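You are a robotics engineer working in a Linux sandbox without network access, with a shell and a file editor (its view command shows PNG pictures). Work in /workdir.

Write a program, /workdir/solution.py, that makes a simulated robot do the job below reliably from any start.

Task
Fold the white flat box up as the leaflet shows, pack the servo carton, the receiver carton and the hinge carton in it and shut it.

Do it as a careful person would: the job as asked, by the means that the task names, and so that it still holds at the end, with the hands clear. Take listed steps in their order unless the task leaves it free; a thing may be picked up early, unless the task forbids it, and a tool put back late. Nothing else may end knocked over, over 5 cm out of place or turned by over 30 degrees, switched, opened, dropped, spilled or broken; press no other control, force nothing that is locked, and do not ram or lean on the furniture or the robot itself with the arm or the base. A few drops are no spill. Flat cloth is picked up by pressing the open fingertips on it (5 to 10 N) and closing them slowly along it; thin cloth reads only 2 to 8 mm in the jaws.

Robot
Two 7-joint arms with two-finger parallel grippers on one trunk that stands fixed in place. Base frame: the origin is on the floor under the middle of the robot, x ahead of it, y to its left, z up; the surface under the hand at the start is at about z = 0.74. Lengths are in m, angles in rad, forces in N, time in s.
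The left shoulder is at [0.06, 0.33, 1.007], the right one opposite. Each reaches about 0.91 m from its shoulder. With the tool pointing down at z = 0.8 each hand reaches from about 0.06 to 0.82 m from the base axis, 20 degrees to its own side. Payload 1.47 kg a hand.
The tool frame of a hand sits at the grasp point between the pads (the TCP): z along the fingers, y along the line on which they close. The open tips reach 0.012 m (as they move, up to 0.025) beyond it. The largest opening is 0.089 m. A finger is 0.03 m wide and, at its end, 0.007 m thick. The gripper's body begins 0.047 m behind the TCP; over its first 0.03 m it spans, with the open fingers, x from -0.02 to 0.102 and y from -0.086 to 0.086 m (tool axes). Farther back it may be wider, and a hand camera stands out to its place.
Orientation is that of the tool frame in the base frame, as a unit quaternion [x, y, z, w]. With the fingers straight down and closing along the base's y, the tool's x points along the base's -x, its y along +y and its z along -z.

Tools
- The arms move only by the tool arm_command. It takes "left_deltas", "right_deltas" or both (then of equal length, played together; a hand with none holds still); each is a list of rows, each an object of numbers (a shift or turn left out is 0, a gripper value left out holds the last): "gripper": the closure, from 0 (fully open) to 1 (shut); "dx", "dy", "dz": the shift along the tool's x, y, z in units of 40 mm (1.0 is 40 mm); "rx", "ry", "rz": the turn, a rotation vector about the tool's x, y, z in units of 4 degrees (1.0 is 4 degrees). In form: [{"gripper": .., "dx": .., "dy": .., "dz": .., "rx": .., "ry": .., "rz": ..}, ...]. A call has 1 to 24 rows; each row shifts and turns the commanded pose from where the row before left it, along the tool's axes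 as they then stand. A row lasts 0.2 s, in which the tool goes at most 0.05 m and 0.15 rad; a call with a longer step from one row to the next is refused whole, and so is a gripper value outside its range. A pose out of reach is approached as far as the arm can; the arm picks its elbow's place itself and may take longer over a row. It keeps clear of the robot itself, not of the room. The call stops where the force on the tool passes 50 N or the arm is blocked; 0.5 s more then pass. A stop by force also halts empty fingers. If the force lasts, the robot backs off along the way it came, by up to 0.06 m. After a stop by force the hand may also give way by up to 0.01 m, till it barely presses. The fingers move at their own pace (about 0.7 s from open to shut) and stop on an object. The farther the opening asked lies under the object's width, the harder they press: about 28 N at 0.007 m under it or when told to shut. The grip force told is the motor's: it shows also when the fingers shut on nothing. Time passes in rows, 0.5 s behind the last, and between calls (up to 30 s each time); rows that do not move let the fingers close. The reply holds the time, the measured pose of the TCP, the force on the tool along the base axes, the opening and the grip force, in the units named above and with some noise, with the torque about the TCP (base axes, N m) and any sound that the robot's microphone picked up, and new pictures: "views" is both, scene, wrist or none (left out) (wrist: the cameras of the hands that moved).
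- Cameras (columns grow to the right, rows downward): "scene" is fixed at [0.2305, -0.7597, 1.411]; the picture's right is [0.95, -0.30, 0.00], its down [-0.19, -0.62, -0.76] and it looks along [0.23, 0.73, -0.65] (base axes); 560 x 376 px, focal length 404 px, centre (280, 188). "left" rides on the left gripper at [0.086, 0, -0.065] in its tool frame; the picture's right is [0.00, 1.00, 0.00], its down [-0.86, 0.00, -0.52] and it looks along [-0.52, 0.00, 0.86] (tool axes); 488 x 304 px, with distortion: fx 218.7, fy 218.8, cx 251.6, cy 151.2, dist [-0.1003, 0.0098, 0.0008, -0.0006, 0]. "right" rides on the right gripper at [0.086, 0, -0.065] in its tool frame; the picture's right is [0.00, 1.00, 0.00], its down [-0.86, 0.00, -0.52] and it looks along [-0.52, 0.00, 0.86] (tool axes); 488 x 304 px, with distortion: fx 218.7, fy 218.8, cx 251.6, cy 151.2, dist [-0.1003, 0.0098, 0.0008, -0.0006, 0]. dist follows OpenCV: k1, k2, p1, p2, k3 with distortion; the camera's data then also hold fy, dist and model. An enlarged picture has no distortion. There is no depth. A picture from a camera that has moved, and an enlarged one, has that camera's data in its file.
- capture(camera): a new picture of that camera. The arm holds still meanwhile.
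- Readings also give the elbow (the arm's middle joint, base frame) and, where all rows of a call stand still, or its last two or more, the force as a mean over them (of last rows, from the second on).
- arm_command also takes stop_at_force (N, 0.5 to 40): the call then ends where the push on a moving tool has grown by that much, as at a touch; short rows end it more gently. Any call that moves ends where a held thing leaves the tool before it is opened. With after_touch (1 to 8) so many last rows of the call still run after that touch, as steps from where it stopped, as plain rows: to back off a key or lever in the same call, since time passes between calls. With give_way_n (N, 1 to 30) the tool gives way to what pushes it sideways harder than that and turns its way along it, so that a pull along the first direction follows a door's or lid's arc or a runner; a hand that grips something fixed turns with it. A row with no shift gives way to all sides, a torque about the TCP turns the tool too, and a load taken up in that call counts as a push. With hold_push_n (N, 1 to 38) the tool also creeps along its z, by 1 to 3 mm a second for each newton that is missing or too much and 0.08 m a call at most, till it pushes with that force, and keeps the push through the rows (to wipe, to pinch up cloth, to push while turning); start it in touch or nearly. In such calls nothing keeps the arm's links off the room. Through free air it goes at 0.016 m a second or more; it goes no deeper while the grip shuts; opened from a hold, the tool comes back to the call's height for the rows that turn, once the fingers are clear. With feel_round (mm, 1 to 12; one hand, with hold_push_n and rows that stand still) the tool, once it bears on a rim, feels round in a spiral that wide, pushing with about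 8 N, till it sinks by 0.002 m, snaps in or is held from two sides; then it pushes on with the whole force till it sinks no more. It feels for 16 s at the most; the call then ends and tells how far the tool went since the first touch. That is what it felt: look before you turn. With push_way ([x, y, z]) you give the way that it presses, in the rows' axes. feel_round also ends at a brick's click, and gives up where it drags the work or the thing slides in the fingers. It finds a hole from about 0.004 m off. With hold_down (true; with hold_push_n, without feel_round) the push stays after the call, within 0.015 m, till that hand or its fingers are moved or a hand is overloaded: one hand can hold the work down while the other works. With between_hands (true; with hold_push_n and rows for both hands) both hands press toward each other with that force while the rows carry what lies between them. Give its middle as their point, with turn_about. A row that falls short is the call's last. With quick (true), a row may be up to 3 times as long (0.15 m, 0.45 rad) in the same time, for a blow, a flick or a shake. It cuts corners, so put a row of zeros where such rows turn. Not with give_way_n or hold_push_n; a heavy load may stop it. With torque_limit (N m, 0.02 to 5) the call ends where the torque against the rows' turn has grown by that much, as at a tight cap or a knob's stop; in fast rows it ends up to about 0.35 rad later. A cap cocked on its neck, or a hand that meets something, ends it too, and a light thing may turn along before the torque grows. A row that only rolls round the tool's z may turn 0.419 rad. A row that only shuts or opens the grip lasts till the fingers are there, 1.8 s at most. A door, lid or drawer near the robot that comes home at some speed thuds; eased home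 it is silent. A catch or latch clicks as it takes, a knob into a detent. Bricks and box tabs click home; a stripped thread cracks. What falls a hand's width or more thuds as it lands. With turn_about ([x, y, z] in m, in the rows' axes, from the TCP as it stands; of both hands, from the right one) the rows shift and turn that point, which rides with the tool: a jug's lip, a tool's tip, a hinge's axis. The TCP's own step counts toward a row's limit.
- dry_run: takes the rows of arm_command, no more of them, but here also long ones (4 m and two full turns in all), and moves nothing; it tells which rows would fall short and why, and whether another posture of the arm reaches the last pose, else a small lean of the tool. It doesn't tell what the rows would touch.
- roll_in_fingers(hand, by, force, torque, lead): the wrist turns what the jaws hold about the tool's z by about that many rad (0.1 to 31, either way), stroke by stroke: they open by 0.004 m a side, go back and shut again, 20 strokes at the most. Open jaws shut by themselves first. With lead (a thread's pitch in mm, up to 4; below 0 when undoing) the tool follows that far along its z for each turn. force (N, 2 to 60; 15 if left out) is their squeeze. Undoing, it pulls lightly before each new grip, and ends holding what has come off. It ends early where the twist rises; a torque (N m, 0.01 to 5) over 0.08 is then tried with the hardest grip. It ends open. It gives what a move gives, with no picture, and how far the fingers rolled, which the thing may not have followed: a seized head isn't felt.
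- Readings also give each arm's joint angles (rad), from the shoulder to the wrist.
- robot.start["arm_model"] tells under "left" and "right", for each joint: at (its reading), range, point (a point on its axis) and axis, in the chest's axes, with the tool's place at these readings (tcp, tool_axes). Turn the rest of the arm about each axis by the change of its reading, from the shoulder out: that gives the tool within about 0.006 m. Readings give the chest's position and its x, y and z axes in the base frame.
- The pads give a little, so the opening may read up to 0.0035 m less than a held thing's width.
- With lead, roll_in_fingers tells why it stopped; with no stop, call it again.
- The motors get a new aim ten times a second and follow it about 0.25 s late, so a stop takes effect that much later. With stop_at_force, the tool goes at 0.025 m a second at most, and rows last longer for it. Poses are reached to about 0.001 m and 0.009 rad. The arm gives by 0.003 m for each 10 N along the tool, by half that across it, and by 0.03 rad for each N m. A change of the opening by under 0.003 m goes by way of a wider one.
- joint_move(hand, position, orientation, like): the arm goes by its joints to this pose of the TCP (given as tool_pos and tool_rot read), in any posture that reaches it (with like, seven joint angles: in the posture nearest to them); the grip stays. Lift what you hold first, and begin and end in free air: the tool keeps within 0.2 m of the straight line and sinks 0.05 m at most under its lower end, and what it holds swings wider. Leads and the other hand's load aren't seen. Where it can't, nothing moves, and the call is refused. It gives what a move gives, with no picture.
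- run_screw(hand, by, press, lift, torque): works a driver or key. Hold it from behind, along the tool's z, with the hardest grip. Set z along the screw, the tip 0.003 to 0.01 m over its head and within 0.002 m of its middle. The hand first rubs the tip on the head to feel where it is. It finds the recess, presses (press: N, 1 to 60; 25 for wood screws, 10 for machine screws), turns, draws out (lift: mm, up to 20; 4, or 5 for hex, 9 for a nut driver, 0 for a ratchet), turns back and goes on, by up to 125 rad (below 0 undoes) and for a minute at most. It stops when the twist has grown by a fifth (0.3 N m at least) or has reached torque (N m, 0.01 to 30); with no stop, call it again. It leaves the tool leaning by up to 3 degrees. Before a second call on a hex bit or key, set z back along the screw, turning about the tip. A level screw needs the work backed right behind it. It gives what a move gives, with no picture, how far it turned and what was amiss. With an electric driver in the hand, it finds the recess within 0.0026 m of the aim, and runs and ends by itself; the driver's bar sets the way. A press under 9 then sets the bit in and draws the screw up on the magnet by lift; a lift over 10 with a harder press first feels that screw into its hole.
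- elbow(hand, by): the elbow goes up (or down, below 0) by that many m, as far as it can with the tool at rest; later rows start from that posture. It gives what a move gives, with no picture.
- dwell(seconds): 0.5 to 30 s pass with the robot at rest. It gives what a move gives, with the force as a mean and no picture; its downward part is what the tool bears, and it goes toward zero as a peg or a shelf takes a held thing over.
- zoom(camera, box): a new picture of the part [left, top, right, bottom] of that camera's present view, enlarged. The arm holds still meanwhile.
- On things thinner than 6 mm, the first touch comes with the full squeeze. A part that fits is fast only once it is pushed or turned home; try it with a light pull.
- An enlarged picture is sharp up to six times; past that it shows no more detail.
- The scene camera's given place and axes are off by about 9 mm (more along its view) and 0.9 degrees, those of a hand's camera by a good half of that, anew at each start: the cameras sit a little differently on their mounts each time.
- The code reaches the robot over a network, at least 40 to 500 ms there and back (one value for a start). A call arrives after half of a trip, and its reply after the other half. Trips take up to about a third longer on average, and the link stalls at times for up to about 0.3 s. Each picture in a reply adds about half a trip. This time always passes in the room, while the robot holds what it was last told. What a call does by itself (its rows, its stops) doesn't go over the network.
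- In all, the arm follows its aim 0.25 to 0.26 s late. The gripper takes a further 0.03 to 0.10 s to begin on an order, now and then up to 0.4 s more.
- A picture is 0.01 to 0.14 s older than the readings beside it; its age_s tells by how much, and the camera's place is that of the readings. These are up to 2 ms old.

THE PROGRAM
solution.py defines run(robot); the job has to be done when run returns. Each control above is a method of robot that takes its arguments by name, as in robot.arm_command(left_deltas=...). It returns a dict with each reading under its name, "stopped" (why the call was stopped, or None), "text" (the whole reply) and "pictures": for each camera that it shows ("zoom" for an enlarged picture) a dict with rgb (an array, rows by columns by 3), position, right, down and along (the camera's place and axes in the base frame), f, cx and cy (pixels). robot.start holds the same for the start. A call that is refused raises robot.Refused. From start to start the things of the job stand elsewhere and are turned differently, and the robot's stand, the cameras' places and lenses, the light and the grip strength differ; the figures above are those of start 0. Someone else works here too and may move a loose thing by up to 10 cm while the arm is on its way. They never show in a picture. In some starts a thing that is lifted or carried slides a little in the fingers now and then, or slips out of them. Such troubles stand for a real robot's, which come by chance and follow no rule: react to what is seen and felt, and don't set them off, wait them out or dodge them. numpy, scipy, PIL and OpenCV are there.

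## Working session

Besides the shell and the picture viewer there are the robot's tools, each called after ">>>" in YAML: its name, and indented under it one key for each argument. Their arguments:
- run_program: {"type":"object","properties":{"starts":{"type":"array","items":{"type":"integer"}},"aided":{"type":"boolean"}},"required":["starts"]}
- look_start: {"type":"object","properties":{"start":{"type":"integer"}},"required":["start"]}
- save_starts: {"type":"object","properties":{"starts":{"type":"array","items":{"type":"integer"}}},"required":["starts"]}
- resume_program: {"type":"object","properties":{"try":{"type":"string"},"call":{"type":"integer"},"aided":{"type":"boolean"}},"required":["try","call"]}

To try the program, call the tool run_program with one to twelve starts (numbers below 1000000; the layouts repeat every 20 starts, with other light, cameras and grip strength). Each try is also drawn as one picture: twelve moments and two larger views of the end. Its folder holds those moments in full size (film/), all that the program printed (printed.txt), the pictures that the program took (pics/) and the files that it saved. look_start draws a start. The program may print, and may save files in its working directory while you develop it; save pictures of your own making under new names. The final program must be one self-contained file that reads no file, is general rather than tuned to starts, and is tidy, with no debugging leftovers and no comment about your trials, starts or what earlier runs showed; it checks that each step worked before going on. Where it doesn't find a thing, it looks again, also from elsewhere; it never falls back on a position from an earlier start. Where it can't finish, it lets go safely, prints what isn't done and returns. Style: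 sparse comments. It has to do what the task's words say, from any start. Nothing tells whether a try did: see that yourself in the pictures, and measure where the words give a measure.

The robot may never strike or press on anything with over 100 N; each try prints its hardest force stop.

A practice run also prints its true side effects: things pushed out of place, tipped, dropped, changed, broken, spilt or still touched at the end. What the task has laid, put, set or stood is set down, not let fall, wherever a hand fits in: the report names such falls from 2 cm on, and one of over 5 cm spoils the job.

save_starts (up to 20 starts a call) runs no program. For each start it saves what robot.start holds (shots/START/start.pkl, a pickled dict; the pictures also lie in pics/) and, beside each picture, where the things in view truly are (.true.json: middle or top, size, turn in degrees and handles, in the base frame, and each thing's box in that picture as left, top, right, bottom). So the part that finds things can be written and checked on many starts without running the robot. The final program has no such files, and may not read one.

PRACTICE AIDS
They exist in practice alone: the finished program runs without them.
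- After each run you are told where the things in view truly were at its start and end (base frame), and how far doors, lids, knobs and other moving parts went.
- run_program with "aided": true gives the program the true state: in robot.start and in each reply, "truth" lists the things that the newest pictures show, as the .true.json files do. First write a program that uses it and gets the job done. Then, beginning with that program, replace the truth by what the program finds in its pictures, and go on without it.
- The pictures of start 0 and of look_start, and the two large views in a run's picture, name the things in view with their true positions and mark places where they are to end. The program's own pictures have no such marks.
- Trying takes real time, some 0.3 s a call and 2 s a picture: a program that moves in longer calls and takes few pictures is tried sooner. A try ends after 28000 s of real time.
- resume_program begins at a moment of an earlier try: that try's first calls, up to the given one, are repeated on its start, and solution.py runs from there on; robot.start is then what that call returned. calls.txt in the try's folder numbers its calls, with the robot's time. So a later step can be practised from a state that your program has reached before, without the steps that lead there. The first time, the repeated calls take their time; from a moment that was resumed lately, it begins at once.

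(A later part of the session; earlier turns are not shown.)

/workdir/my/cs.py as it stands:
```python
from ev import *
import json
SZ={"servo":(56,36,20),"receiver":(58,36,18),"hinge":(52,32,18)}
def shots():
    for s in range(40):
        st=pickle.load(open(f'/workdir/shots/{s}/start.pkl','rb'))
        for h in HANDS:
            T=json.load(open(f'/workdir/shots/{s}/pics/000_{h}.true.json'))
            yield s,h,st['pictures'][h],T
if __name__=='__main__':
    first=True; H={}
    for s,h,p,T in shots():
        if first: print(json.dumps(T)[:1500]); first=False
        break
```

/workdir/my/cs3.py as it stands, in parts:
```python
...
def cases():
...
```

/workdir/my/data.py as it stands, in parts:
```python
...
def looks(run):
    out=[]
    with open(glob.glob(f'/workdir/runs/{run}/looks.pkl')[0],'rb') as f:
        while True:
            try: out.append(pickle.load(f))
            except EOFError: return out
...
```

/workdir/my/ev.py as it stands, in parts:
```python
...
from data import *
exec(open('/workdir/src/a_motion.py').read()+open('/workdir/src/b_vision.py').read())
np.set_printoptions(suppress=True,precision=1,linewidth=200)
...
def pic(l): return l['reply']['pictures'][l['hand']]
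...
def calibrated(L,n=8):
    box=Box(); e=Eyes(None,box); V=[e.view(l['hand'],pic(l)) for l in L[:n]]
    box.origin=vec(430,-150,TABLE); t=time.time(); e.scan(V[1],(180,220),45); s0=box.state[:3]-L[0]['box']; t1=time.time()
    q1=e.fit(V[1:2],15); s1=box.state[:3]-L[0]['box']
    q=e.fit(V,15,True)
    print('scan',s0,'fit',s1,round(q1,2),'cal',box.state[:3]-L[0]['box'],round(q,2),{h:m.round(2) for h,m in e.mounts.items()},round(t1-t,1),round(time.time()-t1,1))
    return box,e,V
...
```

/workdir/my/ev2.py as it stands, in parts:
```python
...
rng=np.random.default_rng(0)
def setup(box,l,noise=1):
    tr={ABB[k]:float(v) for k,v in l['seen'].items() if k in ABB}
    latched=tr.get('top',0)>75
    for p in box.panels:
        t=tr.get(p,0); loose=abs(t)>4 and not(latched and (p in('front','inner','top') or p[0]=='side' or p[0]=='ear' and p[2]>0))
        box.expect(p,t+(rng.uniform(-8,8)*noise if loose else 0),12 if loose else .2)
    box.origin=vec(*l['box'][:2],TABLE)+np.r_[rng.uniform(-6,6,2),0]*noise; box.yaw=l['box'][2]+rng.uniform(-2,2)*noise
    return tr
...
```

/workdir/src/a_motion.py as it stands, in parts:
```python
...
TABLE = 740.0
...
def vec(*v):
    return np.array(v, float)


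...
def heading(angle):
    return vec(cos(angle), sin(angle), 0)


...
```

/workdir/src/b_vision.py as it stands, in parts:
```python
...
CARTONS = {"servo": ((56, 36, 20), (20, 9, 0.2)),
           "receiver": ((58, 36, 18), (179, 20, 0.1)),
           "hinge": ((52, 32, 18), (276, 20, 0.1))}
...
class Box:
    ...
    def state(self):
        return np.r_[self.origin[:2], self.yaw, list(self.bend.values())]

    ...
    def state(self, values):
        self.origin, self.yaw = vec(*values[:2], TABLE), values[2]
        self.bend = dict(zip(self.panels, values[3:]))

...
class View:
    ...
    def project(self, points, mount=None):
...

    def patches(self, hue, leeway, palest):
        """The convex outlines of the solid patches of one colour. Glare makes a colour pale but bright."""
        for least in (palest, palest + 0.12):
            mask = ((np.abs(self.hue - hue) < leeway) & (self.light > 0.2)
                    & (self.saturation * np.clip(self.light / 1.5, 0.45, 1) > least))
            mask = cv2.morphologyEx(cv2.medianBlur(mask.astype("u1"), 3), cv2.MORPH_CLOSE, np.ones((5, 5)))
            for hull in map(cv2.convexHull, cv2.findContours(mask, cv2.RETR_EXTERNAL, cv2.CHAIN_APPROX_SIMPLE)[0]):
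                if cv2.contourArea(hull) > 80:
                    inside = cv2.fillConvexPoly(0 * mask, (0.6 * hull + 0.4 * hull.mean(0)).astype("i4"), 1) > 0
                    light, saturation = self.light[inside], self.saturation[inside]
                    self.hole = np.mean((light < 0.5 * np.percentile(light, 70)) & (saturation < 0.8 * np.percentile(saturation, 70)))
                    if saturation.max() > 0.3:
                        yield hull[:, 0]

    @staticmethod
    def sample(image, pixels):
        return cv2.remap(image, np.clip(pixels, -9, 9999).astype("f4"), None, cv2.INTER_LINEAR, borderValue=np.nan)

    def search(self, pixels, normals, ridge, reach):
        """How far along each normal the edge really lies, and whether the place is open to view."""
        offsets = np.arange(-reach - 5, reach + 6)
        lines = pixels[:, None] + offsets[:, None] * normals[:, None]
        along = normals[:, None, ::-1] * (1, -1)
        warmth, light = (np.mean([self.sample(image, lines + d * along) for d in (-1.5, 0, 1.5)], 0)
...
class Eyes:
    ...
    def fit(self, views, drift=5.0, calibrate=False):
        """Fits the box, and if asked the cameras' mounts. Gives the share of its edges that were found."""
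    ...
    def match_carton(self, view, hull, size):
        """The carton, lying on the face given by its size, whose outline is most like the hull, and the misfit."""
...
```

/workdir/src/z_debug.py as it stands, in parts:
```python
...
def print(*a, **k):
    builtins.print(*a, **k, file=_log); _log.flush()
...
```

View /workdir/my/m.png

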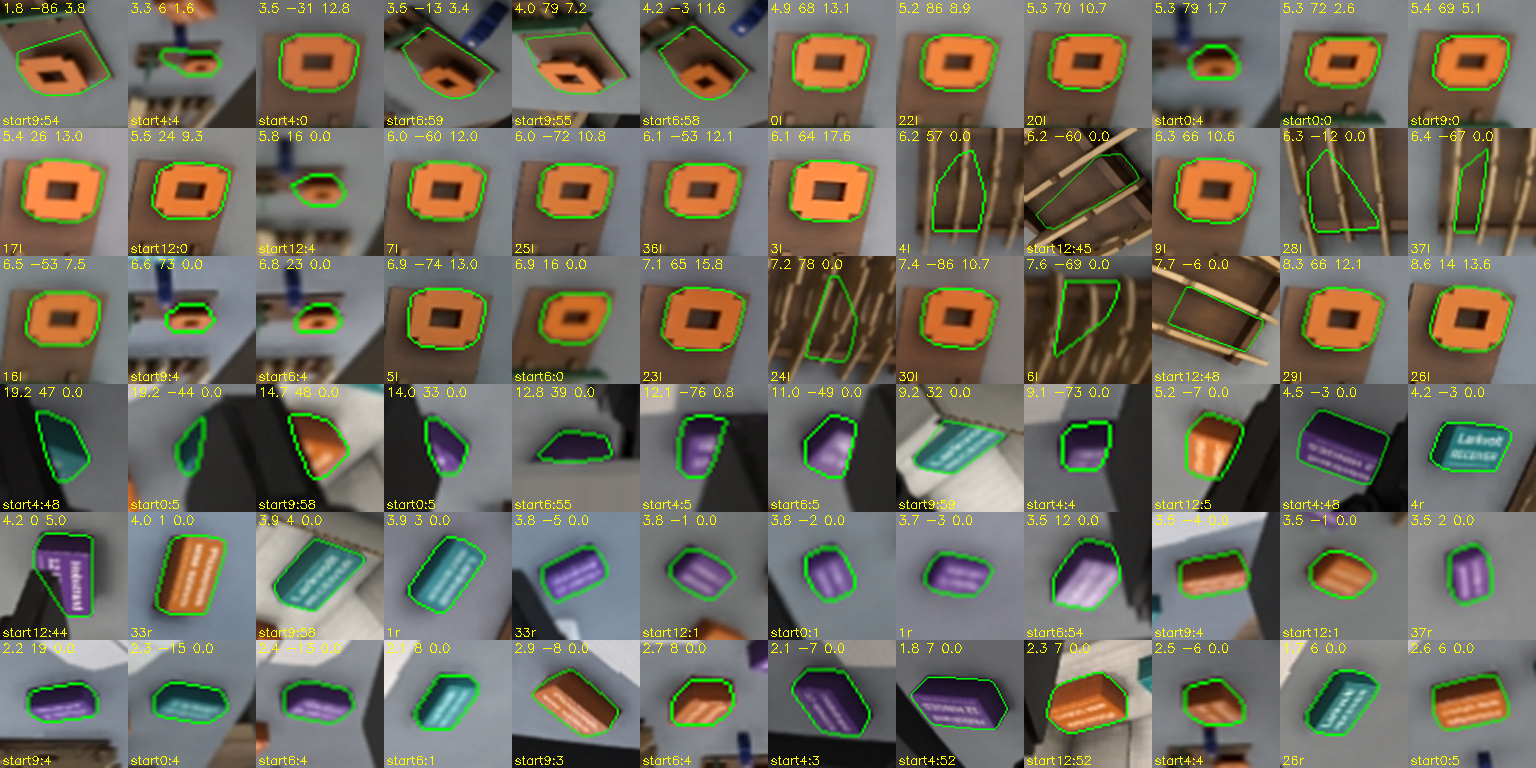

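```bash
cd /workdir && python3 - <<'E'
s=open('/workdir/src/b_vision.py').read()
a=s.index('    def patches(self'); b=s.index('    @staticmethod\n    def sample')
s=s[:a]+'''    def patches(self, hue, leeway, palest):
        """The convex outlines of the patches of one colour. Glare makes a colour pale but bright."""
        for least in (palest, palest + 0.12):
            mask = ((np.abs(self.hue - hue) < leeway) & (self.light > 0.2)
                    & (self.saturation * np.clip(self.light / 1.5, 0.45, 1) > least))
            mask = cv2.morphologyEx(cv2.medianBlur(mask.astype("u1"), 3), cv2.MORPH_CLOSE, np.ones((5, 5)))
            for hull in map(cv2.convexHull, cv2.findContours(mask, cv2.RETR_EXTERNAL, cv2.CHAIN_APPROX_SIMPLE)[0]):
                if cv2.contourArea(hull) > 80 and self.is_solid(hull[:, 0], hue, palest):
                    yield hull[:, 0]

    def is_solid(self, hull, hue, palest):
        """Whether a patch is wholly in view, has no hole and is not a part of something brown."""
        core, body, halo = (cv2.fillConvexPoly(np.zeros(self.light.shape, "u1"),
                                               (k * hull + (1 - k) * hull.mean(0)).astype("i4"), 1) > 0
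                            for k in (0.6, 1.15, 1.5))
        light, saturation = self.light[core], self.saturation[core]
        hole = (light < 0.5 * np.percentile(light, 70)) & (saturation < 0.8 * np.percentile(saturation, 70))
        akin = (np.abs(self.hue - hue) < 20) & (self.saturation > 0.3) & (self.light > 0.25)
        return (hull.min() > 1 and np.all(hull.max(0) + 2 < self.light.shape[::-1]) and hole.mean() < 0.015
                and saturation.max() > palest + 0.12 and akin[halo & ~body].mean() < 0.25)

'''+s[b:]
s+='''
    def find_carton(self, view, name):
        (length, width, height), colour = CARTONS[name]
        fits = [(5.0, None)]
        for hull in view.patches(*colour):
            for size, handicap in (((length, width, height), 0), ((length, height, width), 1.5), ((width, height, length), 2)):
                misfit, carton = self.match_carton(view, hull, size)
                fits.append((misfit + handicap, carton))
        return min(fits, key=lambda fit: fit[0])[1]

    @staticmethod
    def table_edge(views):
        """How far ahead the dark floor gives way to the table."""
        xs = np.arange(120, 360, 4)
        grid = np.stack(np.meshgrid(xs, np.arange(-400, 500, 10), [TABLE]), -1)[:, :, 0]
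        votes = 0
        for view in views:
            floor, table = (view.project(grid + d * X) for d in (-8, 8))
            votes += np.sum((view.sample(view.light, floor) < 0.7) & (np.abs(view.sample(view.light, table) - 1) < 0.2), 0)
        return xs[np.convolve(votes, np.ones(4), "same").argmax()]
'''
open('/workdir/src/b_vision.py','w').write(s)
E
cd my; cat > cs5.py <<'E'
from cs3 import *
n_ok=0; t0=time.time()
for tag,e,v,T in cases():
    T={t['name']:t for t in T}
    for n in CARTONS:
        t=T.get(n+' carton'); c=e.find_carton(v,n)
        if c is None:
            if t and 'box' in t and t['box'][0]>2 and t['box'][1]>2 and t['box'][2]<486 and t['box'][3]<195: print('missed',tag,n,t['box'])
            continue
        err=np.linalg.norm(c.centre[:2]-1000*vec(*t['centre'][:2])) if t else 999
        if err>22 or c.size!=CARTONS[n][0]: print('WRONG',tag,n,round(err),c.size,c.centre)
        else: n_ok+=1
print(n_ok,time.time()-t0)
for run in ['041_start0','041_start6','041_start9','041_start12','037_start4']:
    L=looks(run); box,e,V=calibrated(L)
    print(run,e.table_edge(V),[t['centre'][0]*1000-127 for t in L[0]['reply']['truth'] if t['name']=='aileron servo'])
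E
python3 cs5.py | grep -v ^scan; python3 ev2.py 041_start0 041_start6 041_start9 041_start12 037_start4 | cut -c1-170
```

```text
WRONG 36r hinge 24 (52, 32, 18) [589.9 246.3 749. ]
missed 39l hinge [184, 35, 226, 74]
289 32.63933706283569
041_start0 308 [300.0]
041_start6 312 [300.0]
041_start9 260 [250.0]
041_start12 208 [200.0]
037_start4 212 [200.0]
scan [ 3. -5. -2.] fit [ 6.6 -0.  -1. ] 0.74 cal [0.8 0.1 0.1] 0.89 {'left': array([ 4.5, -4.7, -5.4, -0.1, -0. , -0.3]), 'right': array([-1.1, -1.8, -8.7,  0.1,  0.2, -0
scan [12.  -9.   1.9] fit [ 13.  -11.4   0.2] 0.87 cal [ 0.9 -0.1 -0.1] 0.89 {'left': array([ -0.5,   1.7, -13.4,  -0.6,   0.4,  -0.4]), 'right': array([ 4.5, -5.7, -5. ,
scan [ 8. -2.  0.] fit [ 6.  -2.7 -0.5] 0.93 cal [0.5 0.3 0.1] 0.91 {'left': array([-3. , -2.8,  3.5,  0.1, -0.1, -0.1]), 'right': array([ 0.7, -3.4, -5.5, -0. ,  0.4, -0
scan [-8.  -5.   0.6] fit [-4.6 -3.  -0.2] 0.94 cal [0.5 0.6 0. ] 0.92 {'left': array([ 0.2, -5.1, -1.3, -0.2, -0.2, -0.4]), 'right': array([ 1.4,  4.5,  2.2, -0. ,  0.3,
scan [ 6. -2.  0.] fit [10.4 -8.2  0. ] 0.43 cal [ 0.8 -0.3  0.4] 0.95 {'left': array([ 5.5, -4.1, -0.2, -0.1,  0.1,  0.1]), 'right': array([ -1.9,  -3.6, -17.2,  -0.2,  
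8 fold/square_up mean [0.8 0.5 0.1] max [0.9 0.9 0.3] sd [0.4 0.3 0.2] q0.81 
9 fold/square_up mean [-0.1 -0.2  0.1] max [0.7 0.8 0.2] sd [0.3 0.5 0.1] q0.74 
10 fold/square_up mean [0.7 0.4 0.1] max [1.3 0.8 0.2] sd [0.4 0.3 0.2] q0.90 
10 fold/hold/hover mean [ 0.6 -0.5 -0. ] max [2.1 3.7 0.2] sd [0.3 1.3 0.2] q0.89 
11 fold/raise_side/raise_panel mean [0.9 0.7 0.1] max [1.6 1.3 0.2] sd [0.3 1.  0.2] q0.72 
12 fold/raise_side/raise_panel mean [1.4 1.5 0. ] max [1.9 3.5 0.4] sd [0.7 1.5 0.2] q0.97 rs-1
13 fold/inspect/hover mean [0.9 0.3 0.3] max [1.1 1.4 0.7] sd [0.3 0.4 0.1] q0.90 rs+1 rfe-1 rbe+0
14 fold/raise_side/raise_panel mean [0.9 0.2 0.3] max [1.6 0.9 0.6] sd [0.3 1.  0.2] q0.55 rs-1
15 fold/raise_side/raise_panel mean [-0.   1.4  0.1] max [0.2 2.3 0.4] sd [0.7 1.6 0.2] q0.95 ls-1
16 fold/inspect/hover mean [ 0.  -0.2  0.1] max [0.8 0.8 0.4] sd [0.3 0.5 0.1] q0.83 ls-1 rs+2 lfe-1 lbe+1 rfe+1 rbe-3
17 fold/fold_ear/hover mean [-0.6  0.2 -0.1] max [1.1 1.1 0.2] sd [0.4 0.5 0.1] q0.77 ls-3 lfe+2 lbe+1 rs+1
18 fold/fold_ear/hover mean [0.5 0.7 0.1] max [1.  1.1 0.3] sd [0.5 0.6 0.1] q0.89 rs+1 rfe+0 rbe+0
19 fold/inspect/hover mean [0.7 0.4 0. ] max [1.  1.2 0.2] sd [0.4 0.4 0.1] q0.87 ls+1 rs+1 lbe-1 rbe-1 lfe+4 rfe+1
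20 fold/hold/hover mean [ 1.2  0.5 -0. ] max [1.5 1.  0.4] sd [0.5 0.3 0.2] q0.83 ls+1 rs-1 lfe-1 lbe-1 rbe-2 rfe+1
21 fold/fold_ear/hover mean [-0.5  0.4 -0.2] max [1.1 1.  0.3] sd [0.3 0.5 0.2] q0.75 ls-2 lfe-1 rbe-2
22 fold/fold_ear/hover mean [0.2 0.7 0.2] max [0.4 1.4 0.4] sd [0.6 0.6 0.2] q0.98 rs+1 rfe-1
23 fold/inspect/hover mean [0.3 0.2 0.1] max [0.4 1.2 0.3] sd [0.4 0.3 0.1] q0.86 ls+1 rs+1 lfe+1 rfe+1
24 rease_inner_wall/raise_panel mean [1.6 0.1 0.4] max [4.4 0.9 1.4] sd [0.6 0.4 0.2] q0.70 ls+3 rs-1 lfe+2 rfe-2
25 rease_inner_wall/raise_panel mean [1.5 0.  0.3] max [2.3 0.6 0.5] sd [0.5 0.4 0.2] q0.90 iw+2 ls+3 rs-1 rfe+1
26 fold/roll_front/hover mean [ 0.2 -0.1  0.1] max [0.9 2.8 0.3] sd [0.4 0.8 0.1] q0.78 ls-1 rs-2 lfe+3 rfe+3 iw-1
27 fold/roll_front mean [ 0.5 -0.8  0.1] max [1.2 1.1 0.3] sd [0.4 0.4 0.2] q0.87 fw-2 ls+2 lfe-1 rfe-1 iw+3 rs+1
29 /roll_front/nudge_side/hover mean [-2.4 -2.   2. ] max [2.4 2.  2. ] sd [0.3 0.7 0.3] q0.91 fw-2 ls-4 rs+2 lbe+0
30 /roll_front/nudge_side/hover mean [-0.1 -0.   0. ] max [0.1 0.  0. ] sd [0.5 0.6 0.2] q0.93 fw+1 ls+0 rs-1 lbe-1 rbe-1
31 /roll_front/nudge_side/hover mean [-2.7 -1.7  1. ] max [2.7 1.7 1. ] sd [0.3 0.6 0.3] q0.84 fw-1 ls-2 rs+2 lbe+0
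28 fold/inspect/hover mean [ 0.7 -1.3  0. ] max [1.1 1.7 0.1] sd [0.3 0.5 0.2] q0.86 fw-1 ls+1 rs+1
30 fold/shift/hover mean [ 0.6 -0.5  0.1] max [0.8 0.7 0.2] sd [0.2 0.2 0.1] q0.82 lbe+1 rbe+1
34 fold_lid/hold/hover mean [-0.8  0.5  0.2] max [1.5 1.2 0.5] sd [1.2 0.4 0.3] q1.00 
35 d_lid/raise_wing/raise_panel mean [0.8 0.4 0.1] max [1.2 1.4 0.2] sd [0.4 0.4 0.1] q0.76 rs+0
36 d_lid/raise_wing/raise_panel mean [0.5 1.7 0.3] max [0.9 2.5 0.3] sd [0.6 0.4 0.2] q0.90 rlw-2
37 fold_lid/inspect/hover mean [ 0.4 -0.1  0.2] max [1.1 1.1 0.3] sd [0.6 0.3 0.2] q0.82 rlw+1 rs+0
38 d_lid/raise_wing/raise_panel mean [-0.5  0.3  0.2] max [0.8 0.8 0.3] sd [0.4 0.4 0.1] q0.74 rlw+2 ls+0
39 d_lid/raise_wing/raise_panel mean [-0.3  0.9  0. ] max [0.9 1.3 0.2] sd [0.7 0.5 0.2] q0.83 llw-2
40 fold_lid/inspect/hover mean [ 0.2 -0.4 -0. ] max [1.9 0.9 0.3] sd [0.6 0.4 0.2] q0.83 llw-1 rlw+3 ls+3
41 d_lid/raise_flap/raise_panel mean [-0.6 -1.   0.1] max [1.1 1.4 0.4] sd [0.6 0.3 0.2] q0.76 llw-1 rlw+3 ls-1
42 d_lid/raise_flap/raise_panel mean [-0.2  0.  -0. ] max [0.4 0.7 0.1] sd [0.9 0.5 0.2] q0.96 lf-3 llw-1
43 fold_lid/hold/hover mean [0.2 0.3 0.1] max [0.5 1.  0.1] sd [0.3 1.5 0.2] q0.82 llw+0 rlw+2 ls+1 rs+1
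44 fold_lid/raise_back/hover mean [ 0.5  0.6 -0.2] max [1.  1.  0.7] sd [0.4 0.8 0.1] q0.66 lf-2 llw-1 rlw+4 ls+1 rs+0
45 fold_lid/raise_back mean [0.5 1.4 0.2] max [0.9 1.8 0.5] sd [0.3 0.7 0.1] q0.71 bw-3 lf-3 llw-1 rlw+1 lbe-3 rbe-2 ls+0 rs+1
46 fold_lid/inspect/hover mean [ 0.2 -0.7  0.2] max [0.5 1.2 0.2] sd [0.3 0.4 0.1] q0.95 fw-1 ls+1 rs+1
59 pack/inspect/hover mean [ 0.3 -0.1  0.2] max [0.6 1.  0.3] sd [0.3 0.4 0.2] q0.94 fw+0 ls+1 rs+0
60 shut/press_front/hover mean [ 0.  -0.4  0.2] max [0.6 1.4 0.2] sd [0.3 0.5 0.2] q0.67 bw-1 llw-3 rlw-3 fw+0 ls+1 rs+0
61 shut mean [ 0.8 -0.5  0.6] max [2.4 2.2 1.2] sd [0.5 0.5 0.4] q0.40 fw+0
62 shut mean [ 0.3 -1.   0.2] max [1.3 1.6 0.2] sd [0.7 0.7 0.5] q0.41 fw+1 ls+1 rs+0
63 shut/inspect/hover mean [ 0.5 -0.3  0.2] max [0.8 1.2 0.4] sd [0.4 0.6 0.2] q0.97 bw+1 fw+2 l-4 ls+0 rs+0
64 shut/hover mean [ 0.4 -0.2  0.3] max [1.  1.6 0.6] sd [0.6 0.9 0.5] q0.44 bw+46 fw+2 l-50 ls+0 rs-1
65 shut/inspect/hover mean [-0.6 -0.2  0.1] max [1.1 0.7 0.3] sd [0.2 0.4 0.2] q0.84 bw+1 l-1 lbe-10 rbe-10 fw+1 ls+0 rs+0 lfe-2 rfe-1
8 fold/drag/hold/hover mean [ 1.  -0.6  0.1] max [1.  0.6 0.1] sd [0.3 0.4 0.2] q0.98 
9 fold/drag mean [ 1.1 -0.2  0.1] max [1.1 0.2 0.1] sd [0.2 0.6 0.2] q0.98 
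29 fold/inspect/hover mean [1.2 0.1 0. ] max [1.2 0.1 0. ] sd [0.8 0.6 0.2] q0.97 fw+1 rs+1 lbe-1 rfe-1 rbe+0
30 fold/drag/hold/hover mean [ 1.1 -0.2  0. ] max [1.1 0.2 0. ] sd [0.4 0.3 0.1] q0.99 ls+0 rs+0 lbe-1 rbe-1
31 fold/drag mean [0.4 0.1 0.3] max [0.4 0.1 0.3] sd [0.5 0.3 0.1] q0.98 ls+1 rs+1 lbe-1 rbe-1
32 fold/drag/hold/hover mean [ 0.5 -0.1  0.3] max [0.5 0.1 0.3] sd [0.5 0.3 0.1] q0.99 ls+1 rs+1 lbe-1 rbe-1
33 fold/drag mean [0.9 0.7 0. ] max [0.9 0.7 0. ] sd [0.5 0.3 0.1] q0.96 ls+1 rs+0 lbe-1 rbe-1
[(('ear', -180, -99, 'up'), -0.4), (('ear', -90, -78, 'up'), -0.4), (('front', 0, 98, 'up'), 0.7), (('side', 90, 78, 'up'), -0.8)]
```

```bash
cd /workdir
cp src/c_job.py src/old_job.py; cp src/a_motion.py src/old_motion.py; cp src/z_debug.py src/old_debug.py
grep -n "pack:" runs/041_start6/log.txt | cut -c1-150 | head -30; grep -n "shut:" runs/041_start6/log.txt | cut -c1-150; grep -h NOTE runs/041_*/log.txt | sed 's/NOTE [0-9]*//' | cut -c1-220 | sort | uniq -c | sort -rn | head -20
```

```text
189:[302] pack:7 jump l 
190:[303] pack:8 look 50 
191:[305] pack:8 look 51 
192:[307] pack:11  l (-2.2,253.5,6.1) g36 F(-0.1,-0.1,-0.1) 
193:[309] pack:13 look 52 
194:[311] pack:15 look 53 
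195:[313] pack:18  l (-44.9,-24.0,7.7) g36 F(0.1,-0.1,0.9) 
196:[314] pack:19  l (-44.8,-24.5,7.0) g46 F(-0.3,0.0,-0.1) 
197:[316] pack:7 jump l 
198:[317] pack:8 look 54 
199:[319] pack:8 look 55 
200:[321] pack:11  l (163.3,196.1,4.8) g36 F(0.5,-0.1,-0.3) 
201:[323] pack:13 look 56 
202:[325] pack:15 look 57 
203:[327] pack:18  l (47.5,-23.8,6.5) g36 F(0.2,-0.1,-0.3) 
204:[328] pack:19  l (47.2,-23.5,6.6) g46 F(0.2,-0.2,0.0) 
205:[331] pack:7 jump l 
206:[332] pack:8 look 58 
207:[334] pack:8 look 59 
208:[336] pack:11  l (-61.2,168.0,4.4) g32 F(0.0,-0.2,-0.0) 
209:[338] pack:13 look 60 
210:[340] pack:15 look 61 
211:[342] pack:18  l (0.7,26.4,8.5) g32 F(0.0,-0.2,-0.3) 
212:[343] pack:19  l (0.8,26.7,7.3) g42 F(-0.1,-0.0,-0.3) 
220:[354] shut:7  r (0.2,-116.2,149.1) g89 F(-0.1,-0.5,-0.1) bw=86 l=6
221:[355] shut:9  r (-0.8,-64.4,107.3) g89 F(0.2,-1.0,1.6) bw=90 lbe=90 l=28 rbe=90
222:[356] shut:10  r (0.9,-58.6,82.2) g89 F(-0.4,-0.6,1.5) l=47
223:[357] shut:11  r (0.4,-49.8,70.0) g89 F(0.8,-0.5,2.0) l=56
224:[358] shut:12 look 64 
225:[359] shut:13  l (0.0,149.6,91.8) g0 F(-0.1,0.2,0.3) 
226:[360] shut:15  r (1.0,-46.7,64.0) g89 F(0.8,-0.5,1.1) l=65 box=481,-22,0
227:[361] shut:16 look 65 
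228:[362] shut:17  l (1.6,97.7,115.9) g0 F(0.1,-0.1,-0.1) box=481,-21,0
229:[363] shut:19  l (-0.1,90.1,87.7) g0 F(0.0,1.0,0.6) bw=88 l=69 lf=68 box=481,-24,0
230:[363] shut:19  r (0.8,-49.4,63.7) g89 F(-0.1,-0.1,0.3) 
231:[364] shut:19  l (0.7,79.1,80.8) g0 F(-0.7,2.9,0.0) bw=86 lbe=89 l=72 lf=88 rbe=89 box=481,-26,0
232:[364] shut:19  r (1.0,-50.5,63.6) g89 F(-0.0,-2.3,0.2) 
233:[365] shut:19  l (0.6,70.7,80.1) g0 F(1.1,3.6,0.1) bw=85 lf=104 box=482,-26,0
234:[365] shut:19  r (0.8,-51.1,64.4) g89 F(-0.8,-3.5,1.9) 
235:[366] shut:19  l (0.5,65.8,80.6) g0 F(0.2,3.4,-0.1) l=71 lf=113
236:[366] shut:19  r (0.9,-51.1,64.7) g89 F(-1.1,-4.1,2.8) 
237:[367] shut:24  l (0.1,72.0,69.7) g0 F(0.1,2.6,0.1) bw=88 lbe=90 l=74 lf=114 rbe=90 box=482,-24,0
238:[367] shut:24  r (1.2,-45.5,62.2) g89 F(0.1,-2.3,4.1) 
239:[368] shut:24  l (0.2,76.2,61.1) g0 F(-0.2,2.5,0.4) bw=86 lbe=89 llw=97 l=80 lf=104 rbe=89 box=482,-25,0
240:[368] shut:24  r (1.7,-45.9,59.3) g89 F(-0.4,-1.5,2.9) 
241:[369] shut:25  l (1.1,101.1,69.6) g0 F(-0.1,-0.0,-0.5) bw=87 l=81 lf=93 box=482,-24,0
242:[370] shut:26  r (1.8,-46.8,51.4) g89 F(-0.5,0.1,1.8) bw=88 lbe=90 l=90 lf=89 rbe=90 box=482,-23,0
243:[372] shut:28  l (-0.1,54.6,58.4) g0 F(-0.1,0.7,0.6) l=92 lf=87 box=482,-24,0
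244:[374] shut:30  r (0.5,-52.4,69.4) g89 F(0.0,0.0,0.3) 
246:[377] shut:33  l=93
      3     ['heard: click, click']
      2     ['stopped in row 5 (left hand): the held thing left the tool; the commanded pose is now the measured one']
      2     ['stopped in row 4 (left hand): the held thing left the tool; the commanded pose is now the measured one']
      1     ['stopped in row 6 (left hand): the held thing left the tool; the commanded pose is now the measured one']
      1     ['stopped in row 3 (left hand): the held thing left the tool; the commanded pose is now the measured one']
```

```bash
cd /workdir/my && cat > ev3.py <<'E'
from ev2 import *
R=collections.defaultdict(list)
for run in ['041_start6','041_start12']:
    L=looks(run); box,e,V=calibrated(L); cnt=collections.Counter()
    for k,l in list(enumerate(L))[8:]:
        cnt[l['tag']]+=1
        if l['tag']=='pack' and cnt['pack']%4: continue
        if not any(w in l['tag'] for w in('square','hold','shift','pack','press_front')): continue
        v=e.view(l['hand'],pic(l)); key=l['tag'][-20:],cnt[l['tag']] if 'square' not in l['tag'] else (cnt[l['tag']]-1)%3
        setup(box,l); q=e.fit([v]); R[key].append((q,np.abs(box.state[:3]-l['box']).max(),0))
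        for i in range(8):
            setup(box,l,0); box.origin+=heading(rng.uniform(0,360))*rng.uniform(25,100); box.yaw+=rng.uniform(-8,8)
            for p in box.panels: box.slack[p]=min(box.slack[p],3)
            q=e.fit([v]); R[key].append((q,np.abs(box.state[:3]-l['box']).max(),1))
np.set_printoptions(precision=2)
for k,v in R.items():
    v=np.array(v); print(k,'true',v[v[:,2]==0,:2].ravel(),'wrong',np.sort(v[(v[:,2]==1)&(v[:,1]>5),0])[-6:],'captured',np.sum((v[:,2]==1)&(v[:,1]<=5)))
E
python3 ev3.py | grep -v ^scan
```

```text
('fold/square_up', 0) true [0.81 0.79 0.91 0.67 0.9  0.75 0.9  0.93] wrong [0.27 0.28 0.3  0.3  0.34 0.37] captured 9
('fold/square_up', 1) true [0.74 0.12 0.76 0.1  0.75 0.13 0.99 0.69] wrong [0.05 0.06 0.07 0.13 0.23 0.24] captured 6
('fold/square_up', 2) true [0.89 0.85 0.92 0.56 0.92 0.75 0.97 0.35] wrong [0.27 0.29 0.29 0.29 0.31 0.31] captured 9
('fold/hold/hover', 1) true [0.97 0.75 0.93 0.53] wrong [0.49 0.52 0.54 0.59 0.71 0.71] captured 1
('fold/hold/hover', 2) true [0.83 0.85 0.98 1.36] wrong [0.06 0.13 0.13 0.14 0.17 0.21] captured 7
('fold/shift/hover', 1) true [0.82 0.71 0.93 0.74] wrong [0.15 0.35 0.38 0.38 0.39 0.4 ] captured 5
('fold_lid/hold/hover', 1) true [1.   0.51 1.   1.18] wrong [0.13 0.29 0.3  0.32 0.84 0.91] captured 3
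('fold_lid/hold/hover', 2) true [0.95 1.71 0.94 0.42] wrong [0.47 0.49 0.51 0.51 0.66 0.68] captured 3
('pack', 4) true [0.78 0.67 0.82 0.23] wrong [0.05 0.05 0.06 0.1  0.19 0.21] captured 1
('pack', 8) true [0.93 0.3  0.98 0.82] wrong [0.2  0.23 0.24 0.29 0.3  0.36] captured 0
('pack', 12) true [0.87 0.35 0.9  0.1 ] wrong [0.2  0.22 0.23 0.24 0.35 0.39] captured 4
('pack/inspect/hover', 1) true [0.91 0.16 0.97 0.31] wrong [0.31 0.32 0.33 0.35 0.41 0.44] captured 4
('ut/press_front/hover', 1) true [0.8  0.58 0.79 0.58] wrong [0.11 0.16 0.21 0.23 0.26 0.28] captured 4
```

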